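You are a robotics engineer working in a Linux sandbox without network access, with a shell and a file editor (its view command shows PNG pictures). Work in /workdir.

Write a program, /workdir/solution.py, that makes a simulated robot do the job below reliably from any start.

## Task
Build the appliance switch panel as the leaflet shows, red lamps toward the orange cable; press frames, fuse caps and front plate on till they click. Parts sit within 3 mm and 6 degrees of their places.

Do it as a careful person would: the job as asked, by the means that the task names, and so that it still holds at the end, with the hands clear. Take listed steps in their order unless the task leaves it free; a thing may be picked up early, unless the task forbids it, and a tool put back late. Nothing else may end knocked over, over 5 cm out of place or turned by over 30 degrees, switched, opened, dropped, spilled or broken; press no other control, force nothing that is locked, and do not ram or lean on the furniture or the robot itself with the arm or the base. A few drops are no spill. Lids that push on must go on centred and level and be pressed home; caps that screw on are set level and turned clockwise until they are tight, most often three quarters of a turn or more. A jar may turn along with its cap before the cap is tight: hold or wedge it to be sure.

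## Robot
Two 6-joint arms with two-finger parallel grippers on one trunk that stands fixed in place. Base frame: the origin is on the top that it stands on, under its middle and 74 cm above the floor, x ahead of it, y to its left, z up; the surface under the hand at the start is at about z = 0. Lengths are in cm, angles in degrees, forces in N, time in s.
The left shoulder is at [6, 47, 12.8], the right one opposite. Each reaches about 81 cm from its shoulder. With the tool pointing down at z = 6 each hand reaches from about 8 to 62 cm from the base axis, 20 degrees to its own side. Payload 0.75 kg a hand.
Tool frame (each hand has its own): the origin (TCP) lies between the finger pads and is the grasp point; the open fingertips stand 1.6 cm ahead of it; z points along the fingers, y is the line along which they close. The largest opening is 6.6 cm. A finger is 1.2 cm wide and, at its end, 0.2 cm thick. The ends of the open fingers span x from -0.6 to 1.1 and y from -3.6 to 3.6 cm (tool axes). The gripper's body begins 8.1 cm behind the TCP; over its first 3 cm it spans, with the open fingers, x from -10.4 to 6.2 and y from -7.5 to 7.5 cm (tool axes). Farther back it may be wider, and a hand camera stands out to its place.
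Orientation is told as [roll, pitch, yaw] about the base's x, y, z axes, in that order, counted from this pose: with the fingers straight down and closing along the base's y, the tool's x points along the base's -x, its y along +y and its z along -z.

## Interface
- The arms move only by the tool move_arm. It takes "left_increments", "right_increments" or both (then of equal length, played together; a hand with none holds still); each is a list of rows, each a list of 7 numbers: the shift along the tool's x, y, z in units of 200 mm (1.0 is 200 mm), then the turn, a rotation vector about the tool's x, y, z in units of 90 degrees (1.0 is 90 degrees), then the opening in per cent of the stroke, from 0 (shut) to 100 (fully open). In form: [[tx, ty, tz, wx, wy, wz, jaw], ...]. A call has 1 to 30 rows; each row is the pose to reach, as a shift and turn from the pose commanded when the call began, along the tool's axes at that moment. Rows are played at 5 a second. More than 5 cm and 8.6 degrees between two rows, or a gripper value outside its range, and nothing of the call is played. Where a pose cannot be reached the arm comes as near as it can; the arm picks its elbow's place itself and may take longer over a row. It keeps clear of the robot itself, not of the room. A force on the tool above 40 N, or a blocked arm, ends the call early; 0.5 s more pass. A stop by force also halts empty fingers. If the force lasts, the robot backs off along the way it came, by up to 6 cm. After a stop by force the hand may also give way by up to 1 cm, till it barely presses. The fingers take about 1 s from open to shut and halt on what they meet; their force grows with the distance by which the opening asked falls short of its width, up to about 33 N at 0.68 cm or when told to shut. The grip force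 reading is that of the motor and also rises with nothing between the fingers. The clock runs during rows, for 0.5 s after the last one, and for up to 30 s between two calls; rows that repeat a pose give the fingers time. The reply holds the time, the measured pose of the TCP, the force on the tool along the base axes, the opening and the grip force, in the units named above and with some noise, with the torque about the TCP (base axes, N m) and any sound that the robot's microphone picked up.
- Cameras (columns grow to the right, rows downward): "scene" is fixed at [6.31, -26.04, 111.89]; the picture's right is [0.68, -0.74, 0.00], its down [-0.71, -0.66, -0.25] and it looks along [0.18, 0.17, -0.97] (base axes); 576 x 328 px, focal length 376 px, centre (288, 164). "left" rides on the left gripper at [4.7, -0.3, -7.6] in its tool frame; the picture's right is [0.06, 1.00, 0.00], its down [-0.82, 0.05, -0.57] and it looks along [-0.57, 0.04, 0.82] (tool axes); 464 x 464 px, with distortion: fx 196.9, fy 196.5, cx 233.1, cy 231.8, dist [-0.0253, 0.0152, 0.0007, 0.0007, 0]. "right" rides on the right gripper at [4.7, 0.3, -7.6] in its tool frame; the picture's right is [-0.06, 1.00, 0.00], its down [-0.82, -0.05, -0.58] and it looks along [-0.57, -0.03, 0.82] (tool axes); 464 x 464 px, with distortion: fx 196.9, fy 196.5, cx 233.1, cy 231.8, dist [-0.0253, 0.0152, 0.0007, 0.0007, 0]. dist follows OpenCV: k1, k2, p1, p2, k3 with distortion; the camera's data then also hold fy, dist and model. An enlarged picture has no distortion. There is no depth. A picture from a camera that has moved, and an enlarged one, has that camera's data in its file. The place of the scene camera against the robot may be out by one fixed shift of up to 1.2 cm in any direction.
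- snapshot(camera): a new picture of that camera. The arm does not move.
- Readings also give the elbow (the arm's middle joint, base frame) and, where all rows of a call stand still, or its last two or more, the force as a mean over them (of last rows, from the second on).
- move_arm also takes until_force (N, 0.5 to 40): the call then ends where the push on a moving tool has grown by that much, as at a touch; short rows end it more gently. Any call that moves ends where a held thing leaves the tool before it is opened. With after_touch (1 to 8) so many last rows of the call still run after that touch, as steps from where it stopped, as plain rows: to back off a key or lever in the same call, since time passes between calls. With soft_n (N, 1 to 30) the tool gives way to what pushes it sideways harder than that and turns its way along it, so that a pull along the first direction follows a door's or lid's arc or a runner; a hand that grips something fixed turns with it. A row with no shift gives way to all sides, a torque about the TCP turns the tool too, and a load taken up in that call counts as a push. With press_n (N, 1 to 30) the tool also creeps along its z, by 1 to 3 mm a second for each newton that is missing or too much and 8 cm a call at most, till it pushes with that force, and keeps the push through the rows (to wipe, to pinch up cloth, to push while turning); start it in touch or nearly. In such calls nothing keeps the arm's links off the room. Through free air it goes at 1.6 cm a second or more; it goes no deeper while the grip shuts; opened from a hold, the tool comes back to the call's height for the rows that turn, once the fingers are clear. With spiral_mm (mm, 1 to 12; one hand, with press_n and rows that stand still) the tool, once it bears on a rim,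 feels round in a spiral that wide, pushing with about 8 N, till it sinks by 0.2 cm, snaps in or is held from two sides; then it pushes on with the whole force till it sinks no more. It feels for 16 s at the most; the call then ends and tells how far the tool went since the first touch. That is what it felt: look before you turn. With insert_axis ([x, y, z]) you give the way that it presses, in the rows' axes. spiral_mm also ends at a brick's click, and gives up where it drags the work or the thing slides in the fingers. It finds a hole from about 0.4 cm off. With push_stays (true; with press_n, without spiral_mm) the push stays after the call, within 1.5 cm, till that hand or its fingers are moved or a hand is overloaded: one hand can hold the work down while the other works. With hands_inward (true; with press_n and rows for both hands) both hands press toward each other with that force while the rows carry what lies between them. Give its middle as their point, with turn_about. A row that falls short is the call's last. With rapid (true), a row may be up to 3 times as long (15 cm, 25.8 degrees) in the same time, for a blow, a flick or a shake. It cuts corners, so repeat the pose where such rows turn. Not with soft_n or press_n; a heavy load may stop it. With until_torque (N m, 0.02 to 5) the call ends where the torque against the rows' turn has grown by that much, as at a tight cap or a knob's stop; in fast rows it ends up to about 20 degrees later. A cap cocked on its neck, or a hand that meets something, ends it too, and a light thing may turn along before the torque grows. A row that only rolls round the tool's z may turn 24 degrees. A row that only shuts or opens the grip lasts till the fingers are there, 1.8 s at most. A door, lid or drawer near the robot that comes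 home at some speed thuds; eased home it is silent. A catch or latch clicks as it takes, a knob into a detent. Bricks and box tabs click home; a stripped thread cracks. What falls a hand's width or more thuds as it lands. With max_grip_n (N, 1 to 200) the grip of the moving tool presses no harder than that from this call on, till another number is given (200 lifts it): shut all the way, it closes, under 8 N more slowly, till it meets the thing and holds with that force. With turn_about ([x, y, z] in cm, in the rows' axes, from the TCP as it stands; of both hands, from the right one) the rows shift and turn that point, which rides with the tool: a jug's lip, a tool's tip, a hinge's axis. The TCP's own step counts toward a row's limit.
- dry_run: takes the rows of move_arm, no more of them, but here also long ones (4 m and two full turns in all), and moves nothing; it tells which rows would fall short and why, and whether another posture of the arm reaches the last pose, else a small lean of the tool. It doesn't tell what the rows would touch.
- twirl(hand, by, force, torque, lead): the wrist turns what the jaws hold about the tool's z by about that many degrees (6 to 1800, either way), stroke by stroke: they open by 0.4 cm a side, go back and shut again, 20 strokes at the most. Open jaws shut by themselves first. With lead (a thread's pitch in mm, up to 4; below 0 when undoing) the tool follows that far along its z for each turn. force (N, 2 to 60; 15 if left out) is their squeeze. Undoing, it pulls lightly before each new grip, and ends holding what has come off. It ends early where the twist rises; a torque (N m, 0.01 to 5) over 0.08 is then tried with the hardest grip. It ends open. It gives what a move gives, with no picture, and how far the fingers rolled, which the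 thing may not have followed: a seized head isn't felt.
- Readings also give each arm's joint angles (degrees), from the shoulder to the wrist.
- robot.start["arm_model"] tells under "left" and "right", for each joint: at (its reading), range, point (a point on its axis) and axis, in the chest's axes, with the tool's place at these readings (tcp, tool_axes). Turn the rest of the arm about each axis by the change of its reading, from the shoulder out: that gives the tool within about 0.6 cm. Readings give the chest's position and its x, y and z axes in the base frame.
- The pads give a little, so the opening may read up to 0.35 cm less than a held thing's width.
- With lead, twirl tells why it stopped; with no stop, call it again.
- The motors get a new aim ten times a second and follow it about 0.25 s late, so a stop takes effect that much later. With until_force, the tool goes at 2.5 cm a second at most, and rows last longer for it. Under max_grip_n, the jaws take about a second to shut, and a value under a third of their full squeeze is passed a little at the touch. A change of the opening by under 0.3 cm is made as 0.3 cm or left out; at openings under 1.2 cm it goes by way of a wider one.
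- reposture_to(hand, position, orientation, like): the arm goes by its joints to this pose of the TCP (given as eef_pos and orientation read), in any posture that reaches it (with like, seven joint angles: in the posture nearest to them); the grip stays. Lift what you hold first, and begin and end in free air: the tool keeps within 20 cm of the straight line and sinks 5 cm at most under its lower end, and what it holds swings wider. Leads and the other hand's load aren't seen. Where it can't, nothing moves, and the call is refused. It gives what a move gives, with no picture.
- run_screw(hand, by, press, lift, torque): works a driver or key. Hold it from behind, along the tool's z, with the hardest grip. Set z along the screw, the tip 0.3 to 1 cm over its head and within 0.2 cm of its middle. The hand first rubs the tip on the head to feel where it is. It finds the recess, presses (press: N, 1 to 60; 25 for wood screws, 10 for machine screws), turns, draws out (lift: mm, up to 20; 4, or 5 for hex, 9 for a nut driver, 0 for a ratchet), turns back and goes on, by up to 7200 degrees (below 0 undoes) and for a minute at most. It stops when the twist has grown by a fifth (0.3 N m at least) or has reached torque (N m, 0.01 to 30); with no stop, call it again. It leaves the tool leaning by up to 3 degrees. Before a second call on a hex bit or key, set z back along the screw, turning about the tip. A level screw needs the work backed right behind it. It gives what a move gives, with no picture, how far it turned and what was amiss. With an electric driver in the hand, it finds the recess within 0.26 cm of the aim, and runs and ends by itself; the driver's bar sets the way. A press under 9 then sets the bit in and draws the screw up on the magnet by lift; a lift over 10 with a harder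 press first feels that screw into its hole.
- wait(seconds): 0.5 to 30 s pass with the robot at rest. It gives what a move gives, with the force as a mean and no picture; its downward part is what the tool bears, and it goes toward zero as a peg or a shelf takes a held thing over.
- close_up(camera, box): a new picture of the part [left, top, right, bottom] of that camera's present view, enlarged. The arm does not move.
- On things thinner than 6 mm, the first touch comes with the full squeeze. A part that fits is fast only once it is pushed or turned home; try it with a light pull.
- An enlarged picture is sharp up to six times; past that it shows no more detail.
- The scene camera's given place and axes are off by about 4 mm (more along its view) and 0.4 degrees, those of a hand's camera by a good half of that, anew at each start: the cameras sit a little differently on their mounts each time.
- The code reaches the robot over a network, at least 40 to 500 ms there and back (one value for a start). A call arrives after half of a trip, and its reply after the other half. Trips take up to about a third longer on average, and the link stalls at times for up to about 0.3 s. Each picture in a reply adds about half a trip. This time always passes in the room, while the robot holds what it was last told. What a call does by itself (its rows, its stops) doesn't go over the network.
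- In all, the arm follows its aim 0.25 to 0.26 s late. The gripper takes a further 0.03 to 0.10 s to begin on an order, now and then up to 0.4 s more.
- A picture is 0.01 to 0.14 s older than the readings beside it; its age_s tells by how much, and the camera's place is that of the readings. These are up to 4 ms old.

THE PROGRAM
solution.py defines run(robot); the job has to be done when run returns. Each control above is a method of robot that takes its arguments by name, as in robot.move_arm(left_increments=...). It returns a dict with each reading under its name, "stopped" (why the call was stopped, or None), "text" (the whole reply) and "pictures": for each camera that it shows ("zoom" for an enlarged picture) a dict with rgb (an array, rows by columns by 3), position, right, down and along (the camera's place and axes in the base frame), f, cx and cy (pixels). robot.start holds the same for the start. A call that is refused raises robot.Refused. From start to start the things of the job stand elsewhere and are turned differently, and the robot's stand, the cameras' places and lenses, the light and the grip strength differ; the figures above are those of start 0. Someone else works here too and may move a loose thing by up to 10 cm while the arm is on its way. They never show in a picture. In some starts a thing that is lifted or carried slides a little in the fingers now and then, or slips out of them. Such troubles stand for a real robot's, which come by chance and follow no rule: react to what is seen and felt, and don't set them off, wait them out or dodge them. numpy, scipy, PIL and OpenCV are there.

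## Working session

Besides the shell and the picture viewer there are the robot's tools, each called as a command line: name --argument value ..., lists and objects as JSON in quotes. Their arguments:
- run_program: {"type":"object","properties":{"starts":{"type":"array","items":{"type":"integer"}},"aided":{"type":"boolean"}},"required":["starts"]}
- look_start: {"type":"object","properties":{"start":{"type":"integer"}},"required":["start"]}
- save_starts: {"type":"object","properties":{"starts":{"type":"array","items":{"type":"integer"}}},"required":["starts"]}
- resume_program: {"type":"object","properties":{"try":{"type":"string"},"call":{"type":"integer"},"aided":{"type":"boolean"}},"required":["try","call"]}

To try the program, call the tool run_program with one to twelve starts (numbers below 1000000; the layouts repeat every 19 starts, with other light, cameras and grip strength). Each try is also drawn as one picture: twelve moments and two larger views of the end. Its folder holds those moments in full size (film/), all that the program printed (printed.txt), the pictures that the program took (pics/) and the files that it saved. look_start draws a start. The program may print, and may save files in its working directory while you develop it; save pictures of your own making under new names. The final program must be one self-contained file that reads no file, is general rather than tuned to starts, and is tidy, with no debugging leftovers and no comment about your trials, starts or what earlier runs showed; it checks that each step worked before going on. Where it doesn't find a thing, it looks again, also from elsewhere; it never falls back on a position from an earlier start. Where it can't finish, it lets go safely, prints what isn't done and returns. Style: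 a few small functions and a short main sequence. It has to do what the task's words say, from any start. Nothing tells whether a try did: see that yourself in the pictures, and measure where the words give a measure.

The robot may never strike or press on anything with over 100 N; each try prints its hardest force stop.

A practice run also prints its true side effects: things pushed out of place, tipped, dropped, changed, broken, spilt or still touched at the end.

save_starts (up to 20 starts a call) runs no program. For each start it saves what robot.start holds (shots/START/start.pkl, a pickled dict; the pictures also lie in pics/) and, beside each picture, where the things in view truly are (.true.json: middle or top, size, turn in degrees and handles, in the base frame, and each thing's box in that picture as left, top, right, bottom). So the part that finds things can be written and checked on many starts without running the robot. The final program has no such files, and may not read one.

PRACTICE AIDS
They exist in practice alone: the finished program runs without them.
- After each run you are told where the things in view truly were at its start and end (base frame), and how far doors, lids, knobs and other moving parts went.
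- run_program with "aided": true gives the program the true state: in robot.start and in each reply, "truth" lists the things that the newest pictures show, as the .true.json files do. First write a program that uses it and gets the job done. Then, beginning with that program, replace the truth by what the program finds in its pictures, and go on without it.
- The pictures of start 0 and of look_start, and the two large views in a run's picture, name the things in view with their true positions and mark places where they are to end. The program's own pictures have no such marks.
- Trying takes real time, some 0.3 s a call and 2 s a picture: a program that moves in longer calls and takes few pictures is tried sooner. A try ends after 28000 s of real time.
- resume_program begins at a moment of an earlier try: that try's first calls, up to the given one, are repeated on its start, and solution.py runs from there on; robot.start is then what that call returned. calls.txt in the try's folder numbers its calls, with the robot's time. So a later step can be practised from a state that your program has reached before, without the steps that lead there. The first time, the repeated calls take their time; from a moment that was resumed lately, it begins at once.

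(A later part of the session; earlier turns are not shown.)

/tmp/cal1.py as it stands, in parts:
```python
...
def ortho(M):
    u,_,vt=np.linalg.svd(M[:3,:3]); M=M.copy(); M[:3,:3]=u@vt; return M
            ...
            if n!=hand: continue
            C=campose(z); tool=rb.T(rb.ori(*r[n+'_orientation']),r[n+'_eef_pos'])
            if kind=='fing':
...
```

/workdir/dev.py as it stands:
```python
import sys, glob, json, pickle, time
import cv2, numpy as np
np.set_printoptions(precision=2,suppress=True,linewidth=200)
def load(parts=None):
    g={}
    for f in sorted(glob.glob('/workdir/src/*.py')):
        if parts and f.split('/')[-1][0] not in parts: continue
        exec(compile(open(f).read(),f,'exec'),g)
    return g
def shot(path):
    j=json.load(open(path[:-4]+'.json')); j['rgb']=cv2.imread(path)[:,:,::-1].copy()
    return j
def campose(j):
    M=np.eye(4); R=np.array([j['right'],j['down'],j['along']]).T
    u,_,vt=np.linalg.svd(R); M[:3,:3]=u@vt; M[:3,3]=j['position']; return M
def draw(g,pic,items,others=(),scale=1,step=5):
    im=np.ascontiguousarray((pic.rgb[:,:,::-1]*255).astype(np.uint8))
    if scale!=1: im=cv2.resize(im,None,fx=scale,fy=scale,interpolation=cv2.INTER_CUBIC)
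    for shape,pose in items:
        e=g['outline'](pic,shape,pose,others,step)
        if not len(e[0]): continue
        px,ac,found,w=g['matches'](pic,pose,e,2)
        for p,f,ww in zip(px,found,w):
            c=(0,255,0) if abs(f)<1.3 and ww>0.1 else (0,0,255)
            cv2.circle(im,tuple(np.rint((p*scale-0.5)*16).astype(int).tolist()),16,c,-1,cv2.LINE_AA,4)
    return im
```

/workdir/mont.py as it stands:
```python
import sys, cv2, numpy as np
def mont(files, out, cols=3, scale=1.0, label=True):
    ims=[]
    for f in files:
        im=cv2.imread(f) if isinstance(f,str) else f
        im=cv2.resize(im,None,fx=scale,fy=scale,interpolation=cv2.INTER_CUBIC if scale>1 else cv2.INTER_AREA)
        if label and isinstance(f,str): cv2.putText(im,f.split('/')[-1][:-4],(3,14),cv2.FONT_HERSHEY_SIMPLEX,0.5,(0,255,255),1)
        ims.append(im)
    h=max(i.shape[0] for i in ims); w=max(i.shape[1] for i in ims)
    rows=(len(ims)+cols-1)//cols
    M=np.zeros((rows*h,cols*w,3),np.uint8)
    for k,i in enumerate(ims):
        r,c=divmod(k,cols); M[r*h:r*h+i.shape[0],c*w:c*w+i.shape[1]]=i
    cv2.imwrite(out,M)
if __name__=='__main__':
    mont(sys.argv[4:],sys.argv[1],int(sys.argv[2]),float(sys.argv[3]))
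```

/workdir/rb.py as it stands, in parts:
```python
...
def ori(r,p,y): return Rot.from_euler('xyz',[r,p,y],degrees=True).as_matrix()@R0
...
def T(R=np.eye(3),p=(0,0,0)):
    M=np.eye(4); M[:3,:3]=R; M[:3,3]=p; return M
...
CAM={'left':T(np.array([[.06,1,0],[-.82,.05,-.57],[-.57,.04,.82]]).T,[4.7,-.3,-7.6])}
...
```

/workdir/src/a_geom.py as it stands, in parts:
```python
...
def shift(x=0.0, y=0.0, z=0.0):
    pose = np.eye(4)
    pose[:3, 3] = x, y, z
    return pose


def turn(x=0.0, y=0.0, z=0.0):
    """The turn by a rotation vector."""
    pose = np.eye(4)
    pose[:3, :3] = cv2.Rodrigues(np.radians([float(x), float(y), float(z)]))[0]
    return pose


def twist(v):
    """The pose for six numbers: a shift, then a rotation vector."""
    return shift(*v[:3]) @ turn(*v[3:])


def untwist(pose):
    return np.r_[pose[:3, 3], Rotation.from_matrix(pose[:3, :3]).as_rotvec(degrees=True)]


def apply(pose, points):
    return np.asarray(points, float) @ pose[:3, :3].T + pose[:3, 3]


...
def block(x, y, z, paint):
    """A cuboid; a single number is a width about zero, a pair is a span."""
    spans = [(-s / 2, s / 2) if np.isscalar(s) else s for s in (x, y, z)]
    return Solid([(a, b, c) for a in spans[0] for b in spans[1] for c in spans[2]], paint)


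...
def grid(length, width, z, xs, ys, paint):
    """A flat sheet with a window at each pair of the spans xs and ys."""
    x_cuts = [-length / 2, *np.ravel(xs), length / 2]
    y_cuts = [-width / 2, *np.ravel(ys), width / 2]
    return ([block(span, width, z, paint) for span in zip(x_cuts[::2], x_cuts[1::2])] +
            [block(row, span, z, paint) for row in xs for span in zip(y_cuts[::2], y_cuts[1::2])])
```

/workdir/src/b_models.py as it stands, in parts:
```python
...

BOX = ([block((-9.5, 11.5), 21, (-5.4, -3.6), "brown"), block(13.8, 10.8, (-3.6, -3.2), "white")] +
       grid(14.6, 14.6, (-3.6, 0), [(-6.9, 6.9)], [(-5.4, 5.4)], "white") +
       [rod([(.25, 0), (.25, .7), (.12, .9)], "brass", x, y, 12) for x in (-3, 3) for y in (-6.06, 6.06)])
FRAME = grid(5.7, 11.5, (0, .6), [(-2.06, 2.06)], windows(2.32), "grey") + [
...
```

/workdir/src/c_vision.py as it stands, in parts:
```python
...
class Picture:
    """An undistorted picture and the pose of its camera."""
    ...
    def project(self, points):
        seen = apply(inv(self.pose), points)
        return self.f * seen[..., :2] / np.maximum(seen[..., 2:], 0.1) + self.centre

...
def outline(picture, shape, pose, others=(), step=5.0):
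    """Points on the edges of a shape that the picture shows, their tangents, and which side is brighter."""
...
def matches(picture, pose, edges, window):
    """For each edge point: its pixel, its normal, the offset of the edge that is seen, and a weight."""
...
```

```bash
cd /workdir; export OMP_NUM_THREADS=1; cat > dims.py <<'E'
"""dev: fit model dimensions on pictures with known rough poses"""
import sys; sys.path.insert(0,'/workdir')
from dev import *
from mont import mont
g=load('abc'); globals().update(g)
def solve(name,make,d,items,fixed=(),wins=(12,9,6,4,3,3,2,2,2),show=8):
    pics=[i[0] for i in items]; poses=[i[1] for i in items]; oth=[i[2] if len(i)>2 else () for i in items]
    keys=[k for k in d if k not in fixed]
    for it,win in enumerate(wins):
        sh=make(d); A=[];b=[];W=[]
        shs=[make({**d,k:d[k]+1e-3}) for k in keys]
        E0=np.concatenate([s.edges for s in sh]); Es=[np.concatenate([s.edges for s in x]) for x in shs]
        for gi,(ps,P) in enumerate(zip(pics,poses)):
            for p in ps:
                e=outline(p,sh,P,oth[gi],5)
                if len(e[0])<5: continue
                px,ac,found,w=matches(p,P,e,win)
                v=E0[:,1]-E0[:,0]; t=np.clip(((e[0][:,None]-E0[None,:,0])*v).sum(-1)/(v*v).sum(-1),0,1)
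                dist=norm(E0[None,:,0]+t[...,None]*v-e[0][:,None],axis=-1); j=dist.argmin(1); t=t[np.arange(len(j)),j][:,None]
                J=np.zeros((len(px),len(keys)+6*len(poses)))
                for k,E in enumerate(Es):
                    J[:,k]=((p.project(apply(P,E[j,0]*(1-t)+E[j,1]*t))-px)*ac).sum(1)/1e-3
                for k,nd in enumerate(NUDGES):
                    J[:,len(keys)+6*gi+k]=((p.project(apply(P@nd,e[0]))-px)*ac).sum(1)/1e-3
                A.append(J);b.append(found);W.append(w)
        A=np.concatenate(A);b=np.concatenate(b);W=np.concatenate(W); x=np.zeros(A.shape[1])
        reg=np.diag([300.]*len(keys)+[1.]*(6*len(poses)))
        for sc in(.8,.5,.4,.4):
            w=W/(1+((b-A@x)/(sc*win))**2)**2
            x=np.linalg.solve((A.T*w)@A+reg,(A.T*w)@b)
        for k,key in enumerate(keys): d[key]+=x[k]
        poses=[P@twist(x[len(keys)+6*i:len(keys)+6*i+6]) for i,P in enumerate(poses)]
    print(name,{k:round(float(v),3) for k,v in d.items()},'rms',np.sqrt((w*b*b).sum()/w.sum()).round(2))
    mont([draw(g,p,[(make(d),P)],o) for ps,P,o in list(zip(pics,poses,oth))[:show] for p in ps][:show],f'/workdir/pics/fit.png',4,0.8)
    return poses
E
cat > /tmp/d1.py <<'E'
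import sys; sys.path.insert(0,'/workdir')
from dims import *
D=pickle.load(open('/tmp/cal1.pkl','rb'))
items=[]
for st in (0,1,5,10):
    yb,log=pickle.load(open(f'/workdir/runs/009_start{st}/log.pkl','rb'))
    for hand in('left','right'):
        zs=[z for kind,n,r,z in log if n==hand and kind=='box']
        for z,r in list(zip(zs,D[st,hand]))[5::7]:
            if r['share']>.6: items.append(([Picture(z,r['Ct'])],shift(33.5,yb,6.6)))
print([k for k in log[1][2]][:40]); print({k:v for k,v in log[1][3].items() if k!='rgb'})
def box(d):
    return [block((d['x0'],d['x1']),d['by'],(-d['h']-d['bt'],-d['h']),'brown'),block(d['ix'],d['iy'],(-d['h'],-d['dp']),'white')]+grid(d['x'],d['y'],(-d['h'],0),[(-d['ix']/2,d['ix']/2)],[(-d['iy']/2,d['iy']/2)],'white')+[rod([(d['pr'],0),(d['pr'],d['p1']),(d['pt'],d['p2'])],'brass',a*d['px'],b*d['py'],12) for a in(-1,1) for b in(-1,1)]
solve('box',box,dict(x0=-9.5,x1=10.8,by=21,h=3.6,bt=1.8,ix=13.8,iy=10.8,dp=3.2,x=14.6,y=14.6,pr=.25,p1=.7,pt=.12,p2=.9,px=3,py=6.06),items,fixed=('x',),wins=(16,12,12,9,6,4,3,3,2,2,2))
E
time python3 /tmp/d1.py
```

```text
['stopped', 'text', 'time', 'left_eef_pos', 'left_orientation', 'left_contact_force', 'left_mean force', 'left_wrist_torque', 'left_opening', 'left_grasp_force', 'left_joint angles', 'left_elbow', 'right_eef_pos', 'right_orientation', 'right_contact_force', 'right_mean force', 'right_wrist_torque', 'right_opening', 'right_grasp_force', 'right_joint angles', 'right_elbow', "left joints allow a turn about the tool's z of", 'chest position', 'chest axes']
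{'position': array([27.56,  9.62, 29.04]), 'right': array([0.98, 0.1 , 0.17]), 'down': array([-0.11, -0.45,  0.89]), 'along': array([ 0.17, -0.89, -0.43]), 'f': 542.1, 'cx': 229.9, 'cy': 474.5, 'age_s': 0.046}
box {'x0': -9.462, 'x1': 11.416, 'by': 20.903, 'h': 3.656, 'bt': 1.496, 'ix': 14.598, 'iy': 10.811, 'dp': 3.65, 'x': 14.6, 'y': 14.585, 'pr': 0.242, 'p1': 0.607, 'pt': 0.105, 'p2': 1.022, 'px': 2.996, 'py': 6.047} rms 0.26
real	0m20.447s
user	0m18.431s
sys	0m1.489s
```

View /workdir/pics/fit.png

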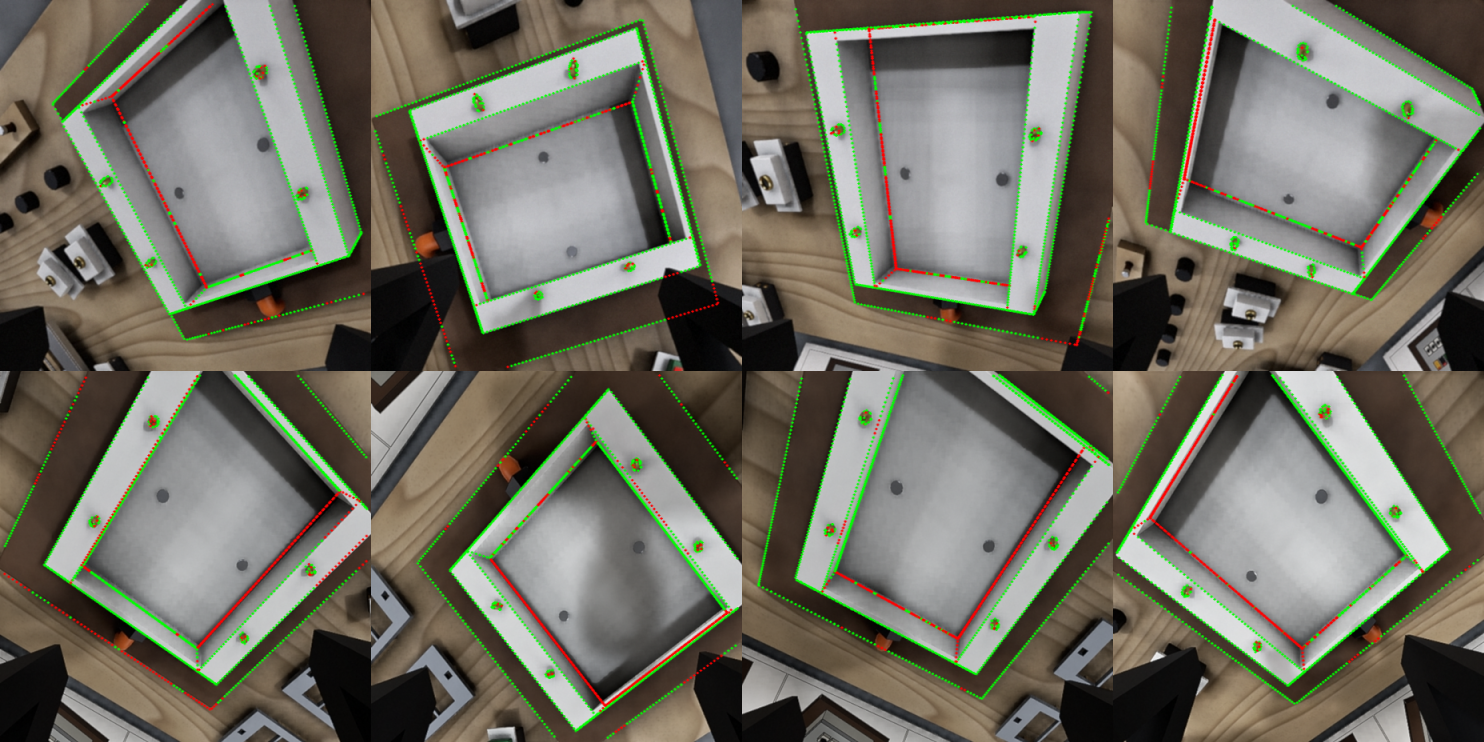

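```bash
cd /workdir; export OMP_NUM_THREADS=1; sed -i "s/x1=10.8/x1=11.45/; s/h=3.6,bt=1.8/h=3.66,bt=1.7/; s/wins=(16,12,12,9,6,4,3,3,2,2,2)/wins=(5,4,3,3,2,2,2,2)/; /^print(\[k for/d" /tmp/d1.py; python3 /tmp/d1.py; python3 - <<'E'
import re
s=open('/tmp/cal1.py').read()
s=s.replace("C=campose(z); tool=rb.T(rb.ori(*r[n+'_orientation']),r[n+'_eef_pos'])","tool=rb.T(rb.ori(*r[n+'_orientation']),r[n+'_eef_pos']); C=tool@ortho(rb.CAM[n])")
open('/tmp/cal1.py','w').write(s)
E
python3 - <<'E'
import cv2
im=cv2.imread('/workdir/pics/fit.png'); cv2.imwrite('/workdir/pics/m.png',cv2.resize(im[:371,371:1113],None,fx=2,fy=2,interpolation=cv2.INTER_CUBIC))
E
```

```text
box {'x0': -9.465, 'x1': 11.45, 'by': 20.926, 'h': 3.694, 'bt': 1.814, 'ix': 13.783, 'iy': 10.782, 'dp': 3.178, 'x': 14.6, 'y': 14.578, 'pr': 0.241, 'p1': 0.624, 'pt': 0.12, 'p2': 0.93, 'px': 2.995, 'py': 6.042} rms 0.23
```

View /workdir/pics/m.png

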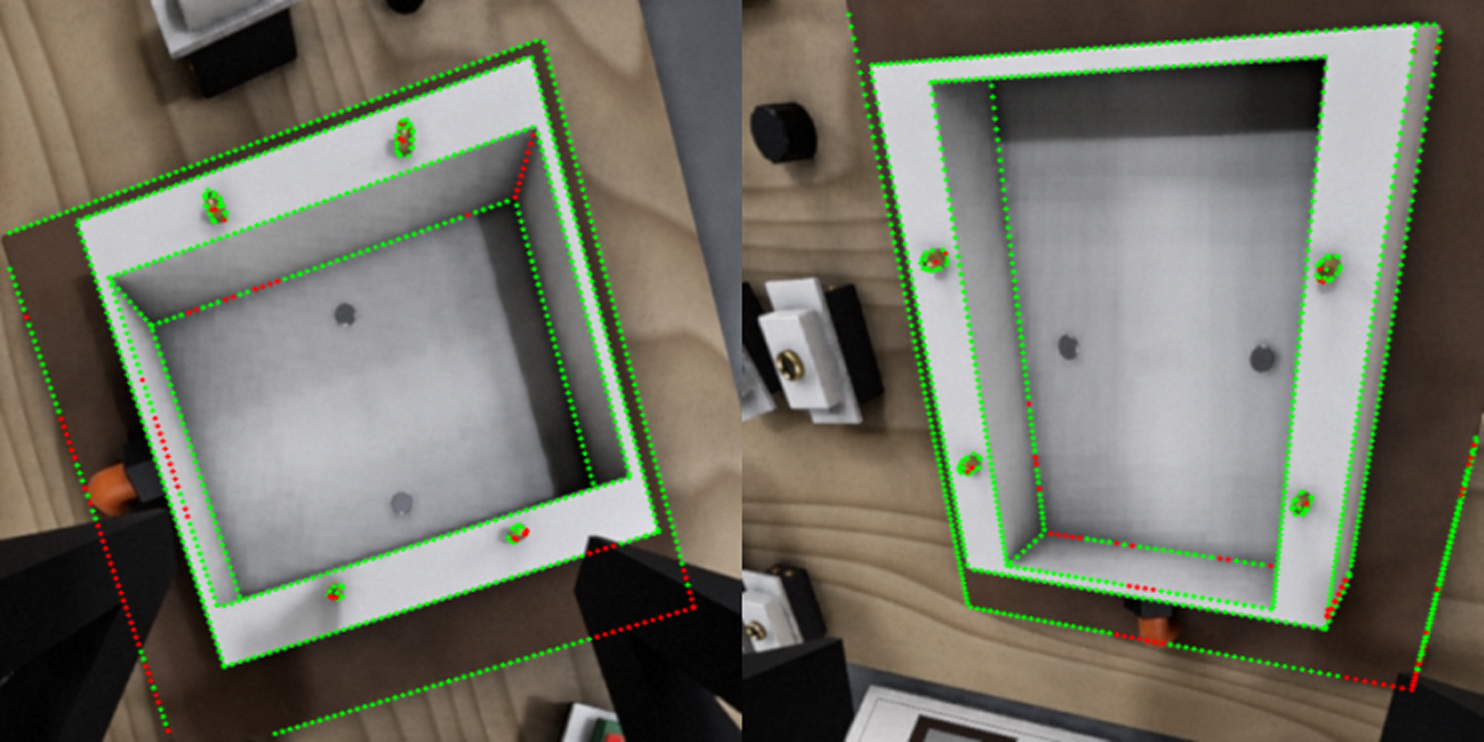

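```bash
cd /workdir; export OMP_NUM_THREADS=1; python3 - <<'E'
s=open('/workdir/src/b_models.py').read()
s=s.replace('''BOX = ([block((-9.5, 11.5), 21, (-5.4, -3.6), "brown"), block(13.8, 10.8, (-3.6, -3.2), "white")] +
       grid(14.6, 14.6, (-3.6, 0), [(-6.9, 6.9)], [(-5.4, 5.4)], "white") +
       [rod([(.25, 0), (.25, .7), (.12, .9)], "brass", x, y, 12) for x in (-3, 3) for y in (-6.06, 6.06)])''','''BOX = ([block((-9.48, 11.47), 20.96, (-5.45, -3.7), "brown"), block(13.8, 10.8, (-3.7, -3.19), "white")] +
       grid(14.62, 14.61, (-3.7, 0), [(-6.9, 6.9)], [(-5.4, 5.4)], "white") +
       [rod([(.245, 0), (.245, .62), (.12, .92)], "brass", x, y, 12) for x in (-3, 3) for y in (-6.05, 6.05)])''')
open('/workdir/src/b_models.py','w').write(s)
E
python3 /tmp/cal1.py | grep mount | cut -c1-80; python3 /tmp/cal2.py | sed 's/array//g' | grep -v " 0 rms"
```

```text
0 left mount [ 0.35 -0.03 -0.4  -0.01  0.09  0.21] 0.806734992204577 173 m0 [  4
0 right mount [-0.33  0.1   0.2  -0.06 -0.03 -0.05] 0.7474099200667869 178 m0 [ 
1 left mount [-0.08  0.13  0.41 -0.1   0.06  0.29] 0.7569401114220222 177 m0 [  
1 right mount [-0.27  0.14  0.31 -0.09  0.03 -0.  ] 0.707581861674308 179 m0 [  
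5 left mount [ 0.17 -0.07 -0.14  0.01  0.04  0.12] 0.810183193418741 173 m0 [  4
5 right mount [ 0.08  0.1  -0.19 -0.05  0.03 -0.12] 0.7945976742850274 177 m0 [ 
10 left mount [ 0.23 -0.08  0.15 -0.12 -0.03  0.39] 0.7786109777620043 174 m0 [ 
10 right mount [-0.1   0.09  0.11  0.02  0.03 -0.21] 0.7723302949266182 177 m0 [
0 left 1 rms [0.03 0.02 0.04 0.1  0.07 0.05] ('dq', ([ 0.53, -0.1 , -0.05, -1.6 ,  0.11,  2.12]), 'mount', ([-0.29,  0.03,  0.35,  0.24, -0.01,  0.02]), 'g', ([0., 0., 0., 0., 0., 0.]))
0 left 2 rms [0.03 0.02 0.03 0.1  0.08 0.05] ('dq', ([ 0.54, -0.33, -0.1 , -1.62,  0.18,  2.14]), 'mount', ([-0.29,  0.03,  0.34,  0.22, -0.01,  0.02]), 'g', ([ 0.  ,  0.13,  0.09, -0.01, -0.26,  0.  ]))
0 right 1 rms [0.05 0.03 0.03 0.18 0.2  0.11] ('dq', ([ 2.21,  0.5 , -0.24, -4.81, -1.32,  4.1 ]), 'mount', ([ 0.41, -0.09, -0.12,  0.17,  0.14,  0.03]), 'g', ([0., 0., 0., 0., 0., 0.]))
0 right 2 rms [0.05 0.04 0.03 0.17 0.19 0.12] ('dq', ([ 2.21,  0.4 , -0.84, -4.8 , -1.28,  4.1 ]), 'mount', ([ 0.41, -0.09, -0.08,  0.17,  0.14,  0.03]), 'g', ([0.  , 0.06, 0.33, 0.14, 0.12, 0.  ]))
1 left 1 rms [0.04 0.03 0.05 0.14 0.13 0.08] ('dq', ([-0.03, -0.13, -0.46, -0.28,  0.35, -0.7 ]), 'mount', ([ 0.14, -0.1 , -0.36,  0.2 , -0.04, -0.01]), 'g', ([0., 0., 0., 0., 0., 0.]))
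1 left 2 rms [0.04 0.03 0.05 0.13 0.12 0.08] ('dq', ([-0.01, -0.45, -0.07, -0.31,  0.36, -0.69]), 'mount', ([ 0.14, -0.1 , -0.31,  0.2 , -0.04, -0.01]), 'g', ([ 0.  ,  0.15, -0.16,  0.22,  0.04,  0.  ]))
1 right 1 rms [0.03 0.03 0.02 0.1  0.09 0.04] ('dq', ([ 0.72,  0.34, -0.43, -2.23,  0.42,  0.87]), 'mount', ([ 0.32, -0.13, -0.22,  0.04,  0.07,  0.01]), 'g', ([0., 0., 0., 0., 0., 0.]))
1 right 2 rms [0.03 0.02 0.02 0.1  0.1  0.05] ('dq', ([ 0.74,  0.4 , -0.83, -2.25,  0.39,  0.88]), 'mount', ([ 0.32, -0.13, -0.21,  0.04,  0.07,  0.01]), 'g', ([ 0.  , -0.02,  0.18, -0.02,  0.22,  0.  ]))
5 left 1 rms [0.04 0.04 0.04 0.12 0.12 0.09] ('dq', ([-0.45,  0.15, -0.05,  2.4 ,  1.24, -0.84]), 'mount', ([-0.11,  0.07,  0.16,  0.05,  0.06, -0.01]), 'g', ([0., 0., 0., 0., 0., 0.]))
5 left 2 rms [0.04 0.05 0.02 0.2  0.14 0.1 ] ('dq', ([-0.44,  0.67, -1.03,  2.45,  1.24, -0.8 ]), 'mount', ([-0.12,  0.07,  0.13,  0.09,  0.07, -0.01]), 'g', ([ 0.  , -0.22,  0.39, -0.26,  0.15,  0.  ]))
5 right 1 rms [0.02 0.04 0.04 0.13 0.09 0.04] ('dq', ([ 0.29,  0.46, -0.39, -1.84,  1.09, -0.69]), 'mount', ([-0.03, -0.1 ,  0.26,  0.06,  0.12, -0.01]), 'g', ([0., 0., 0., 0., 0., 0.]))
5 right 2 rms [0.03 0.04 0.03 0.18 0.1  0.05] ('dq', ([ 0.34,  0.87, -1.21, -1.9 ,  0.99, -0.64]), 'mount', ([-0.03, -0.1 ,  0.25,  0.04,  0.11, -0.01]), 'g', ([ 0.  , -0.16,  0.31, -0.13,  0.44,  0.  ]))
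10 left 1 rms [0.02 0.02 0.02 0.09 0.08 0.05] ('dq', ([ 0.07,  0.13, -0.09, -0.04,  0.27, -6.17]), 'mount', ([-0.17,  0.07, -0.13,  0.13,  0.21, -0.04]), 'g', ([0., 0., 0., 0., 0., 0.]))
10 left 2 rms [0.02 0.02 0.02 0.09 0.08 0.05] ('dq', ([ 0.07,  0.2 , -0.44, -0.03,  0.27, -6.18]), 'mount', ([-0.17,  0.07, -0.15,  0.13,  0.21, -0.04]), 'g', ([-0.  , -0.02,  0.18, -0.08, -0.03,  0.  ]))
10 right 1 rms [0.04 0.03 0.05 0.15 0.11 0.1 ] ('dq', ([-1.53, -0.03, -0.8 ,  4.39,  1.51, -0.77]), 'mount', ([ 0.15, -0.09, -0.08, -0.11,  0.18, -0.01]), 'g', ([0., 0., 0., 0., 0., 0.]))
10 right 2 rms [0.05 0.03 0.03 0.13 0.18 0.11] ('dq', ([-1.63, -0.4 ,  0.72,  4.44,  1.52, -0.85]), 'mount', ([ 0.15, -0.09, -0.06, -0.12,  0.17, -0.01]), 'g', ([ 0.  ,  0.15, -0.75,  0.27, -0.04,  0.  ]))
```

```bash
cd /workdir; cat > src/d_arm.py <<'E'
# ---------------------------------------------------------------- the arms

LINKS = [shift(*link) for link in ((0, 0, 0), (0, 0, 0), (6, 0, 30), (0, 0, 30), (0, 0, 0), (0, 0, 0))]
AXES = np.eye(3)[[2, 1, 1, 2, 1, 2]]
TOOL = 19.97
RANGES = np.array([(-170, 170), (-100, 67), (25, 172), (-120, 120), (18, 121), (-167, 167)])
STROKE = 6.6


class Hand:
    """One arm. Its joints are kept as the motors read them; with the offsets they give the true pose."""

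    def __init__(self, robot, name):
        self.robot, self.name, self.side = robot, name, 1 if name == "left" else -1
        self.shoulder = np.add(robot.start["chest position"], (6, 47 * self.side, 0))
        self.offsets = np.zeros(6)
        self.mount = shift(4.7, -0.3 * self.side, -7.6) @ turn(y=-35) @ turn(z=90 - 3.45 * self.side)
        self.read(robot.start)
        self.aim, self.jaw = self.joints.copy(), self.opening
        self.bias, self.way = np.array([0, 0, -.3, 0, 0, 0]), np.zeros(6)
        self.play = np.array([.35, .8, .65, .25, .45, .35])

    def forward(self, joints):
        pose = shift(*self.shoulder)
        for link, axis, degrees in zip(LINKS, AXES, joints):
            pose = pose @ link @ turn(*axis * degrees)
        return pose @ shift(z=TOOL)

    def inverse(self, pose):
        x, y, z = wrist = pose[:3, 3] - TOOL * pose[:3, 2] - self.shoulder
        upper, fore, reach = np.hypot(6, 30), 30, norm(wrist)
        bend = np.arccos(np.clip((reach ** 2 - upper ** 2 - fore ** 2) / (2 * upper * fore), -1, 1))
        rise = np.arctan2(np.hypot(x, y), z) - np.arctan2(fore * np.sin(bend), upper + fore * np.cos(bend))
        arm = np.degrees([np.arctan2(y, x), rise - np.arctan2(6, 30), bend + np.arctan2(6, 30)])
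        rest = (inv(turn(z=arm[0]) @ turn(y=arm[1] + arm[2])) @ pose)[:3, :3]
        return np.r_[arm, np.degrees([np.arctan2(rest[1, 2], rest[0, 2]), np.arccos(min(rest[2, 2], 1)),
                                      np.arctan2(rest[2, 1], -rest[2, 0])])]

    def joints_for(self, pose):
        return self.inverse(pose) - self.offsets

    def room(self, pose):
        """How many degrees the joint nearest to its limit has left at this pose."""
        joints = self.joints_for(pose)
        return min((joints - RANGES[:, 0]).min(), (RANGES[:, 1] - joints).min())

    def pose_at(self, joints):
        return self.forward(joints + self.offsets)

    @property
    def pose(self):
        return self.pose_at(self.joints)

    def read(self, reply):
        pose = shift(*reply[self.name + "_eef_pos"])
        pose[:3, :3] = Rotation.from_euler("xyz", reply[self.name + "_orientation"], degrees=True).as_matrix()
        self.joints, self.opening = self.inverse(pose @ DOWN), reply[self.name + "_opening"]
        return reply

    def send(self, aims, **options):
        """Plays a list of aims for the joints, cut into rows and calls of lawful size."""
        rows = [self.aim]
        for aim in aims:
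            start, step = rows[-1], untwist(inv(self.forward(rows[-1])) @ self.forward(aim))
            count = int(max(norm(step[:3]) / 4.2, norm(step[3:]) / 7.5, np.abs(aim - start).max() / 7.5)) + 1
            rows += [start + (aim - start) * (k + 1) / count for k in range(count)]
        for first in range(1, len(rows), 22):
            part, back = rows[first:first + 22], inv(self.forward(self.aim))
            steps = [[*untwist(back @ self.forward(q)) / [20, 20, 20, 90, 90, 90], 100 * min(self.jaw / STROKE, 1)]
                     for q in part]
            reply = self.read(self.robot.move_arm(**{self.name + "_increments": np.round(steps, 6).tolist()}, **options))
            self.aim = part[-1]
            if reply["stopped"] or "press_n" in options:
                self.aim, self.way = self.joints + self.bias, np.zeros(6)
                break
        return reply

    def follow(self, path, learn=True, **options):
        """Moves the joints along a path; each aim leads its joint by what friction holds back."""
        start, last, way, lead, aims = self.joints, self.joints, self.way, self.aim - self.joints, []
        moved = np.zeros(6, bool)
        for joints in path:
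            moves = np.abs(joints - last) > 0.03
            way = np.where(moves, np.sign(joints - last), way)
            lead = np.where(moves, self.bias + self.play * way, lead)
            aims.append(joints + lead)
            last, moved = joints, moved | moves
        reply = self.send(aims + aims[-1:], **options)
        if not reply["stopped"]:
            lag = self.aim - self.joints - self.bias - self.play * way
            lag = np.where(moved & (np.abs(self.joints - start) < 0.03), 0.2 * way, lag) * moved * learn
            turned = (way * self.way < 0) & (np.abs(last - start) < 6)
            self.play = np.clip(self.play + 0.25 * turned * lag * way, 0.1, 1.3)
            self.bias, self.way = self.bias + np.where(turned, 0.5, 0.75) * lag, way
        return reply

    def line(self, pose, start=None):
        """Joint angles along the straight way to a pose."""
        start = self.pose if start is None else start
        step = untwist(inv(start) @ pose)
        count = int(max(norm(step[:3]) / 2.5, norm(step[3:]) / 6)) + 1
        return [self.joints_for(start @ twist(step * (k + 1) / count)) for k in range(count)]

    def trim(self, pose, point, free):
        """The joint angles that bring a point of the tool to where the pose has it, moving only some joints."""
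        def miss(joints):
            there = self.pose_at(joints)
            return np.r_[apply(there, point) - apply(pose, point), untwist(there @ inv(pose))[3:] * [.02, .02, .06]]
        joints = self.joints.copy()
        for _ in range(2):
            slopes = np.array([(miss(joints + 0.01 * np.eye(6)[k]) - miss(joints)) / 0.01 for k in free]).T
            joints[free] -= np.linalg.solve(slopes.T @ slopes + 1e-5 * np.eye(len(free)), slopes.T @ miss(joints))
        return joints
E
cat > solution.py <<'E'
import sys; sys.path.insert(0,'/workdir')
import os; os.environ['OMP_NUM_THREADS']='1'
from dev import *
g=load('abcd'); globals().update(g); cv2.setNumThreads(1)
def run(robot):
    st=int(os.path.basename(os.getcwd()).split('start')[1].split('_')[0])
    rng=np.random.default_rng(st); log=[]; f=open('log.txt','w')
    H={n:Hand(robot,n) for n in('left','right')}
    for h in H.values(): h.follow(h.line(shift(30,38*h.side,28)@DOWN))
    for h in H.values():
        for k in range(10):
            while True:
                P=shift(rng.uniform(29,38),rng.uniform(-10,10),14)@turn(x=-h.side*rng.uniform(0,30))@turn(z=rng.choice([-90,90]))@DOWN
                if h.room(shift(z=6)@P)>0 and abs(h.joints_for(P)[5]-h.joints[5])<200: break
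            pt=np.array([.25,0,3.5])
            def err(T): return np.r_[(apply(h.pose,pt)-apply(T,pt))*10,untwist(h.pose@inv(T))[3:]]
            r=h.follow([h.joints_for(shift(z=6)@P)]); print(h.name,'far ',err(shift(z=6)@P),h.joints_for(P),file=f)
            T=shift(z=1.5)@P
            h.follow(h.line(T)); print('     near',err(T),h.joints-h.joints_for(T),file=f)
            T=shift(z=.6)@P
            h.follow(h.line(T)); print('     near',err(T),h.joints-h.joints_for(T),file=f)
            for i in range(3):
                T=shift(z=apply(h.pose,pt)[2]-apply(P,pt)[2])@P
                q=h.trim(T,pt,[1,3,4,5]); q[1]=h.joints[1]; q0=h.joints
                h.follow([q]); print('     trim',err(T),'want',q-q0,'got',h.joints-q0,file=f)
            T=shift(z=-.5)@P
            q=h.trim(T,pt,[1,3,4,5]); q0=h.joints; q[[3,4,5]]=q0[[3,4,5]]
            h.follow([q]); print('     down',err(T),'want',q-q0,'got',h.joints-q0,'bias',h.bias,'play',h.play,file=f)
            h.follow(h.line(shift(z=6)@P)); f.flush()
        h.follow([h.joints_for(shift(30,38*h.side,28)@DOWN)])
E
```

```text
(no output)
```

run_program --starts '[0,1]'

```text
start 0: the program ran to its end; ended at 293 s after 175 calls; force stops 0; side effects: none; picture: runs/010_start0/film.png
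truly, at the start (base frame, cm): fridge switch module middle [24.0, 22.5, 3.1], turned -33.0 degrees; fuse module middle [34.3, -24.0, 3.3], turned -86.0 degrees; cartridge fuse middle [23.0, -25.1, 2.5], turned -90.0 degrees; hood switch module middle [28.0, 5.9, 3.1], turned -122.0 degrees; fuse module middle [31.2, -49.8, 3.3], turned -121.0 degrees; cartridge fuse middle [23.0, -32.3, 2.5], turned -90.0 degrees; washer switch module middle [14.9, -5.2, 1.9], turned 76.0 degrees; fuse module middle [34.5, -29.1, 3.3], turned -72.0 degrees; cartridge fuse middle [23.0, -28.7, 2.5], turned -90.0 degrees; hob switch module middle [21.6, 33.1, 3.1], turned 55.0 degrees; fuse module middle [47.5, -32.2, 3.3], turned 90.0 degrees; cartridge fuse middle [23.0, -35.9, 2.5], turned -90.0 degrees; grid frame middle [45.5, 12.0, 2.3], turned -90.0 degrees; grid frame middle [36.7, 12.0, 2.3], turned -90.0 degrees; fuse cap middle [27.7, -24.0, 2.1], turned -90.0 degrees; fuse cap middle [27.7, -29.2, 2.1], turned -90.0 degrees
truly, at the end (base frame, cm): fridge switch module middle [24.0, 22.5, 3.1], turned -33.0 degrees; fuse module middle [34.3, -24.0, 3.3], turned -86.0 degrees; cartridge fuse middle [23.0, -25.1, 2.5], turned -90.0 degrees; hood switch module middle [28.0, 5.9, 3.1], turned -122.0 degrees; fuse module middle [31.2, -49.8, 3.3], turned -121.0 degrees; cartridge fuse middle [23.0, -32.3, 2.5], turned -90.0 degrees; washer switch module middle [14.9, -5.2, 1.9], turned 76.0 degrees; fuse module middle [34.5, -29.1, 3.3], turned -72.0 degrees; cartridge fuse middle [23.0, -28.7, 2.5], turned -90.0 degrees; hob switch module middle [21.6, 33.1, 3.1], turned 55.0 degrees; fuse module middle [47.5, -32.2, 3.3], turned 90.0 degrees; cartridge fuse middle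 [23.0, -35.9, 2.5], turned -90.0 degrees; grid frame middle [45.5, 12.0, 2.3], turned -90.0 degrees; grid frame middle [36.7, 12.0, 2.3], turned -90.0 degrees; fuse cap middle [27.7, -24.0, 2.1], turned -90.0 degrees; fuse cap middle [27.7, -29.2, 2.1], turned -90.0 degrees

start 1: the program ran to its end; ended at 260 s after 172 calls; force stops 0; side effects: none; picture: runs/010_start1/film.png
truly, at the start (base frame, cm): fridge switch module middle [14.1, -5.8, 1.9], turned 131.0 degrees; fuse module middle [34.3, -14.0, 3.3], turned -86.0 degrees; cartridge fuse middle [23.0, -15.1, 2.5], turned -90.0 degrees; hood switch module middle [24.8, 28.1, 3.1], turned -105.0 degrees; fuse module middle [33.6, -25.5, 3.3], turned -49.0 degrees; washer switch module middle [22.9, 17.2, 3.1], turned -27.0 degrees; fuse module middle [44.0, -22.5, 3.3], turned 93.0 degrees; fuse module middle [33.5, -36.6, 3.3], turned -65.0 degrees; grid frame middle [45.5, 22.0, 2.3], turned -90.0 degrees; grid frame middle [36.7, 22.0, 2.3], turned -90.0 degrees; fuse cap middle [27.7, -14.0, 2.1], turned -90.0 degrees; fuse cap middle [27.7, -19.2, 2.1], turned -90.0 degrees; fuse cap middle [27.7, -24.4, 2.1], turned -90.0 degrees; fuse cap middle [27.7, -29.6, 2.1], turned -90.0 degrees; front plate middle [45.5, -32.5, 3.9], turned -90.0 degrees; switch box middle [34.5, 1.0, 4.3], turned -90.0 degrees
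truly, at the end (base frame, cm): fridge switch module middle [14.1, -5.8, 1.9], turned 131.0 degrees; fuse module middle [34.3, -14.0, 3.3], turned -86.0 degrees; cartridge fuse middle [23.0, -15.1, 2.5], turned -90.0 degrees; hood switch module middle [24.8, 28.1, 3.1], turned -105.0 degrees; fuse module middle [33.6, -25.5, 3.3], turned -49.0 degrees; cartridge fuse middle [23.0, -22.3, 2.5], turned -90.0 degrees; washer switch module middle [22.9, 17.2, 3.1], turned -27.0 degrees; fuse module middle [44.0, -22.5, 3.3], turned 93.0 degrees; cartridge fuse middle [23.0, -18.7, 2.5], turned -90.0 degrees; hob switch module middle [29.4, 41.9, 3.1], turned 30.0 degrees; fuse module middle [33.5, -36.6, 3.3], turned -65.0 degrees; cartridge fuse middle [23.0, -25.9, 2.5], turned -90.0 degrees; grid frame middle [45.5, 22.0, 2.3], turned -90.0 degrees; grid frame middle [36.7, 22.0, 2.3], turned -90.0 degrees; fuse cap middle [27.7, -14.0, 2.1], turned -90.0 degrees; fuse cap middle [27.7, -19.2, 2.1], turned -90.0 degrees
```

```bash
cd /workdir; head -42 runs/010_start0/log.txt | sed 's/  */ /g; s/\[ /[/g'; for k in far near trim down; do cat runs/010_start*/log.txt | grep -o "$k *\[[^]]*\]" | tr -d '[]a-z' | awk -v k=$k '{for(i=1;i<=6;i++)s[i]+=$i*$i;n++}END{printf k;for(i=1;i<=6;i++)printf " %.2f",sqrt(s[i]/n);print ""}'; done
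```

```text
left far [-4.74 -8.47 -3.04 0.3 -0.1 -0.67] [-47. 18.38 83.96 -13.62 64.78 47.43]
 near [1.82 1.85 -4. -0. -0. 0.1 ] [0.32 0.1 0.62 -0.12 -0.65 0.41]
 near [-1.82 -1.49 -0.61 0.1 -0. -0.2 ] [-0.31 0.08 -0.02 0.1 -0.01 -0.14]
 trim [0.85 1.49 -1.71 0.9 -0.47 0.45] want [0. 0. 0. 0.64 -0.06 -0.34] got [-0.01 0.06 0.06 1.12 -0.04 -0.92]
 trim [0.3 0.15 0.26 0.5 -0.48 0.05] want [0. 0. 0. -0.46 -0.11 0.58] got [0.01 -0.04 0.1 -0.42 -0.25 0.58]
 trim [0.14 0.21 -0.31 0.6 -0.38 0.02] want [0. 0. 0. -0.09 0.03 0.05] got [-0.01 0.09 -0.09 0.01 0.15 -0.01]
 down [-1.11 -0.34 -0.57 1.2 0.48 -0.25] want [0. 1.01 0. 0. 0. 0. ] got [-0.02 1.08 0.01 -0.3 -0. 0.32] bias [-0.07 -0.16 -0.7 0.11 0.7 -0.05] play [0.19 0.8 0.65 0.14 0.45 0.21]
left far [-1.09 -2.52 1.39 -0.35 -0.35 -0.11] [-51.18 24.23 77.44 -20.46 57.49 46.72]
 near [-0.9 -0.5 -1.61 0.05 -0. -0.2 ] [-0.1 0.09 0.15 -0.04 -0.15 0.18]
 near [-0.92 -0.3 -1.61 0.05 0.09 -0.05] [-0.08 0.07 0.18 -0.06 -0.16 0.03]
 trim [0.77 1.57 -1.57 0.35 0.18 0.11] want [0. 0. 0. 0.25 -0.1 -0.08] got [0.22 0.14 -0.02 0.14 0.18 -0.02]
 trim [0.24 1.12 0.02 0.25 0.27 0.16] want [0. 0. 0. -0.52 -0.17 0.32] got [-0.04 -0.02 0.06 -0.12 -0.08 -0.04]
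 trim [0.19 -1.38 0.97 -0.45 0.26 -0.04] want [0. 0. 0. -0.31 -0.17 0.33] got [0.03 0.05 -0.01 -0.7 -0.44 0.59]
 down [0.07 -1. 1.89 0.05 0.62 -0.13] want [0. 0.85 0. 0. 0. 0. ] got [0.02 0.64 0.14 -0.03 -0.12 0.18] bias [0.11 0.05 -0.64 0.39 0.38 -0.27] play [0.13 0.74 0.65 0.34 0.45 0.32]
left far [1.58 2.49 -0.43 0.61 -0.2 0.1 ] [-59.77 20.49 78.78 -0.52 79.86 -149.68]
 near [-0.21 -2.78 -0.97 -0.49 0.1 -0. ] [-0.03 0.18 -0.08 -0.34 -0.48 0.02]
 near [0.91 -1. 1.31 -0.19 -0.3 -0.39] [-0.04 -0.03 -0.2 0.16 -0.08 0.33]
 trim [-1.32 2.39 -1.64 0.61 0.3 0.1 ] want [0. 0. 0. -0.07 0.33 -0.39] got [0.02 0.04 0.24 -0.11 0.71 -0.46]
 trim [-1.18 -0.48 -0.37 0.01 0.2 -0.3 ] want [0. 0. 0. -0.01 -0.67 0.1 ] got [-0.05 0.06 -0.01 -0.22 -0.61 0.39]
 trim [0.15 -1.1 -0.39 -0.19 -0. -0. ] want [0. 0. 0. 0.31 -0.04 -0.35] got [0.07 0.03 0.04 0.08 -0.34 -0.25]
 down [1.09 0.13 0.25 1.01 0.3 0.4 ] want [0. 1.22 0. 0. 0. 0. ] got [0. 1.16 0.05 0.35 -0.02 -0.45] bias [0.03 0.02 -0.37 0.14 0.28 -0.3 ] play [0.14 0.73 0.66 0.2 0.37 0.19]
left far [2.16 -0.86 -1.11 -0.4 0.09 0.36] [-56.56 39.34 51.11 -15.02 68.19 36.4 ]
 near [0.21 2.38 -9.1 0.89 0.27 0.17] [0.03 0.33 0.86 0.29 -0.31 -0.06]
 near [-0.25 0.44 -2.17 0.3 0.27 -0.13] [0.05 0.32 -0.26 -0.1 0.37 0.09]
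 trim [-0.86 0.06 0.37 -0.01 0.45 0.28] want [0. 0. 0. -0.02 -0.13 -0.09] got [-0.01 -0.3 0.56 -0.2 -0.52 -0.33]
 trim [0.43 -0.19 0.82 -0.1 -0.18 -0.01] want [0. 0. 0. 0.17 -0.14 0.36] got [-0.04 -0.11 0.07 0.34 -0.31 0.37]
 trim [-1.23 1.95 -0.94 0.5 0.27 -0.03] want [0. 0. 0. -0.06 0.1 -0.05] got [-0. 0.03 -0.07 0.03 0.77 -0.2 ]
 down [-2.73 1.88 4.4 0.89 0.82 0.01] want [0. 0.94 0. 0. 0. 0. ] got [-0.05 0.46 -0.05 -0.18 0.19 -0.16] bias [-0.08 -0.16 -0.63 -0.04 0.32 -0.07] play [0.11 0.93 0.66 0.22 0.2 0.1 ]
left far [0.23 0.71 1.35 -0.28 -0.09 0.33] [-56.87 17.81 85.08 -11.96 61.2 37.44]
 near [-1.13 -0.32 -2.8 0.02 0.38 -0.13] [0.03 0.22 0.22 -0.4 -0.17 0.28]
 near [-0.13 0.04 -0.42 0.12 -0.28 -0.1 ] [-0.15 -0.04 0.11 0.33 -0.15 -0.09]
 trim [-0.13 0.2 -0.42 0.22 -0.28 -0.1 ] want [0. 0. 0. 0.02 -0.03 -0.12] got [-0.02 0.05 -0.02 0.07 0.05 -0.04]
 trim [-0.51 0.24 -0.28 0.12 -0.09 0.13] want [0. 0. 0. -0.01 -0.06 -0.1 ] got [0.04 -0.05 0.15 -0.18 -0.11 -0.15]
 trim [-0.86 0.88 -2.96 0.52 0.09 -0.13] want [0. 0. 0. 0.07 -0.12 0.14] got [0.01 0.32 -0.01 -0. 0.17 0.26]
 down [-0.43 0.64 -0.97 1.12 0.38 -0.13] want [0. 0.83 0. 0. 0. 0. ] got [-0.02 0.88 0.06 0.07 -0.29 0.02] bias [-0.15 -0.11 -0.73 0.17 0.14 -0.09] play [0.11 0.87 0.66 0.1 0.2 0.14]
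left far [-1.55 1.22 -0.04 -0.47 0.17 -0.1 ] [-45.86 7.44 102.8 -26.2 50.8 -122.51]
 near [-1.23 -0.08 -2.01 0.32 0.52 -0.09] [-0.04 0.34 -0.18 -0.05 0.44 -0.12]
 near [-0.36 -0.38 -0.04 0.13 0.09 -0.25] [-0.04 0.15 -0.24 0.04 0.3 0.09]
 trim [0.04 0.07 -0.93 0.23 -0. -0.1 ] want [0. 0. 0. 0.17 -0.01 -0.34] got [-0.01 0.01 0.14 0.16 -0.21 -0.15]
 trim [0.31 0.37 -1. 0.22 0.09 0.25] want [0. 0. 0. -0.03 -0. -0.1 ] got [0.02 0.01 0.19 -0.01 -0.25 -0.26]
 trim [-0.06 0.07 -0.1 0.22 0.09 0.05] want [0. 0. 0. -0.16 0. 0.35] got [-0.03 0.05 -0.05 -0.06 0.07 0.19]
 down [-0.65 -0.07 -0.04 0.72 0.79 -0.04] want [0. 1.12 0. 0. 0. 0. ] got [0.02 1.01 0.25 -0.37 -0.31 0.42] bias [-0.17 0.15 -0.62 0.41 -0.11 -0.38] play [0.16 0.73 0.66 0.13 0.2 0.22]
far 1.74 2.69 2.50 0.34 0.23 0.27
near 1.18 1.48 2.68 0.30 0.24 0.19
trim 0.90 0.93 1.12 0.35 0.25 0.20
down 1.10 1.16 2.36 0.92 0.62 0.24
```

```bash
cd /workdir; ls runs/007_start3; python3 - <<'E'
import pickle
L=pickle.load(open('/workdir/runs/007_start3/log.pkl','rb'))
print(type(L),len(L)); print(L[0]); 
E
sed -n 1,12p runs/007_start3/calls.txt | cut -c1-200
```

```text
calls.txt
film
film.png
log.pkl
pics
printed.txt
solution.py
<class 'list'> 60
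('right', '', array([[ -1.,   0.,   0.,  30.],
       [  0.,   1.,   0., -35.],
       [  0.,   0.,  -1.,  25.],
       [  0.,   0.,   0.,   1.]]), array([[-9.99969539e-01, -3.46626115e-03, -6.99335988e-03,
         3.01100000e+01],
       [-3.49056635e-03,  9.99987900e-01,  3.46626115e-03,
        -3.50200000e+01],
       [ 6.98126030e-03,  3.49056635e-03, -9.99969539e-01,
         2.46900000e+01],
       [ 0.00000000e+00,  0.00000000e+00,  0.00000000e+00,
         1.00000000e+00]]), {'stopped': None, 'text': "time: 2.2\nleft_eef_pos: [34.22, 8.16, 23.19]\nleft_orientation: [0.9, 0.7, -0.4]\nleft_contact_force: [-4.1, 6.0, -3.6]\nleft_wrist_torque: [-0.16, -0.06, -0.01]\nleft_opening: 6.61\nleft_grasp_force: 0.1\nleft_joint angles: [54.0, 27.4, 0.0, 50.1, 0.1, 103.6, 53.6]\nleft_elbow: [17.21, 31.51, 36.69]\nright_eef_pos: [30.11, -35.02, 24.69]\nright_orientation: [0.2, 0.4, 0.2]\nright_contact_force: [4.6, 1.8, 2.4]\nright_wrist_torque: [-0.12, 0.11, -0.04]\nright_opening: 6.61\nright_grasp_force: 0.0\nright_joint angles: [26.1, -16.8, 0.0, 104.0, 0.4, 93.0, 25.9]\nright_elbow: [3.38, -48.29, 43.2]\nright joints allow a turn about the tool's z of: [150.0, -200.0]\nchest position: [0.01, -0.01, 12.8]\nchest axes: [[1.0, 0.0, 0.0], [0.0, 1.0, 0.0], [0.0, 0.0, 1.0]]", 'time': 2.2, 'left_eef_pos': [34.22, 8.16, 23.19], 'left_orientation': [0.9, 0.7, -0.4], 'left_contact_force': [-4.1, 6.0, -3.6], 'left_wrist_torque': [-0.16, -0.06, -0.01], 'left_opening': 6.61, 'left_grasp_force': 0.1, 'left_joint angles': [54.0, 27.4, 0.0, 50.1, 0.1, 103.6, 53.6], 'left_elbow': [17.21, 31.51, 36.69], 'right_eef_pos': [30.11, -35.02, 24.69], 'right_orientation': [0.2, 0.4, 0.2], 'right_contact_force': [4.6, 1.8, 2.4], 'right_wrist_torque': [-0.12, 0.11, -0.04], 'right_opening': 6.61, 'right_grasp_force':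 0.0, 'right_joint angles': [26.1, -16.8, 0.0, 104.0, 0.4, 93.0, 25.9], 'right_elbow': [3.38, -48.29, 43.2], "right joints allow a turn about the tool's z of": [150.0, -200.0], 'chest position': [0.01, -0.01, 12.8], 'chest axes': [[1.0, 0.0, 0.0], [0.0, 1.0, 0.0], [0.0, 0.0, 1.0]]})
1 2.2 s move_arm
2 4.5 s move_arm
3 4.6 s close_up
4 7.3 s move_arm
5 8.2 s move_arm
6 9.1 s move_arm
7 9.9 s move_arm
8 10.8 s move_arm
9 11.6 s move_arm
10 12.5 s move_arm
11 13.3 s move_arm
12 14.2 s move_arm
```

```bash
cd /workdir; cat > solution.py <<'E'
import sys; sys.path.insert(0,'/workdir')
import os; os.environ['OMP_NUM_THREADS']='1'
from dev import *
g=load('abcd'); globals().update(g); cv2.setNumThreads(1)
def run(robot):
    st=int(os.path.basename(os.getcwd()).split('start')[1].split('_')[0])
    log=[]
    H={n:Hand(robot,n) for n in('left','right')}
    for h in H.values(): h.follow(h.line(shift(30,38*h.side,28)@DOWN))
    h=H['right']
    P=shift(31,0,14)@turn(x=12)@turn(z=90)@DOWN
    h.follow([h.joints_for(shift(z=6)@P)]); h.follow(h.line(P))
    def rec(tag,r): log.append((tag,h.aim.copy(),h.joints.copy(),r['time'],r['right_joint angles'],r['right_contact_force']))
    for k in range(10): rec('wait',h.read(robot.wait(seconds=.5)))
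    for k in range(10): rec('zero',h.send([h.aim]))
    for j,s,n in((3,.07,16),(4,.08,18),(1,.1,22),(0,.06,16)):
        for d in [1]*n+[-1]*n:
            rec(f'j{j}',h.send([h.aim+s*d*np.eye(6)[j]*(-1 if j==1 else 1)]))
    for k in range(6): rec('wait',h.read(robot.wait(seconds=.5)))
    pickle.dump(log,open('log.pkl','wb'))
E
cat > /tmp/p.py <<'E'
import pickle,sys,numpy as np,cv2
ims=[]
for run in sys.argv[1:]:
    L=pickle.load(open(f'/workdir/runs/{run}/log.pkl','rb'))
    A=np.array([l[1] for l in L]);Q=np.array([l[2] for l in L]); n=len(L)
    im=np.full((6*140,750,3),255,np.uint8)
    for j in range(6):
        y=lambda v:int(j*140+70-(v-Q[0,j])*45)
        for t in np.arange(-1.5,1.6,.5): cv2.line(im,(0,y(Q[0,j]+t)),(750,y(Q[0,j]+t)),(225,225,225))
        for k in range(n):
            x=int(5+k*740/n); cv2.circle(im,(x,y(A[k,j])),1,(0,0,255),-1); cv2.circle(im,(x,y(Q[k,j])),2,(255,0,0),-1)
    ims.append(im)
cv2.imwrite('/workdir/pics/m.png',np.hstack(ims))
E
```

```text
(no output)
```

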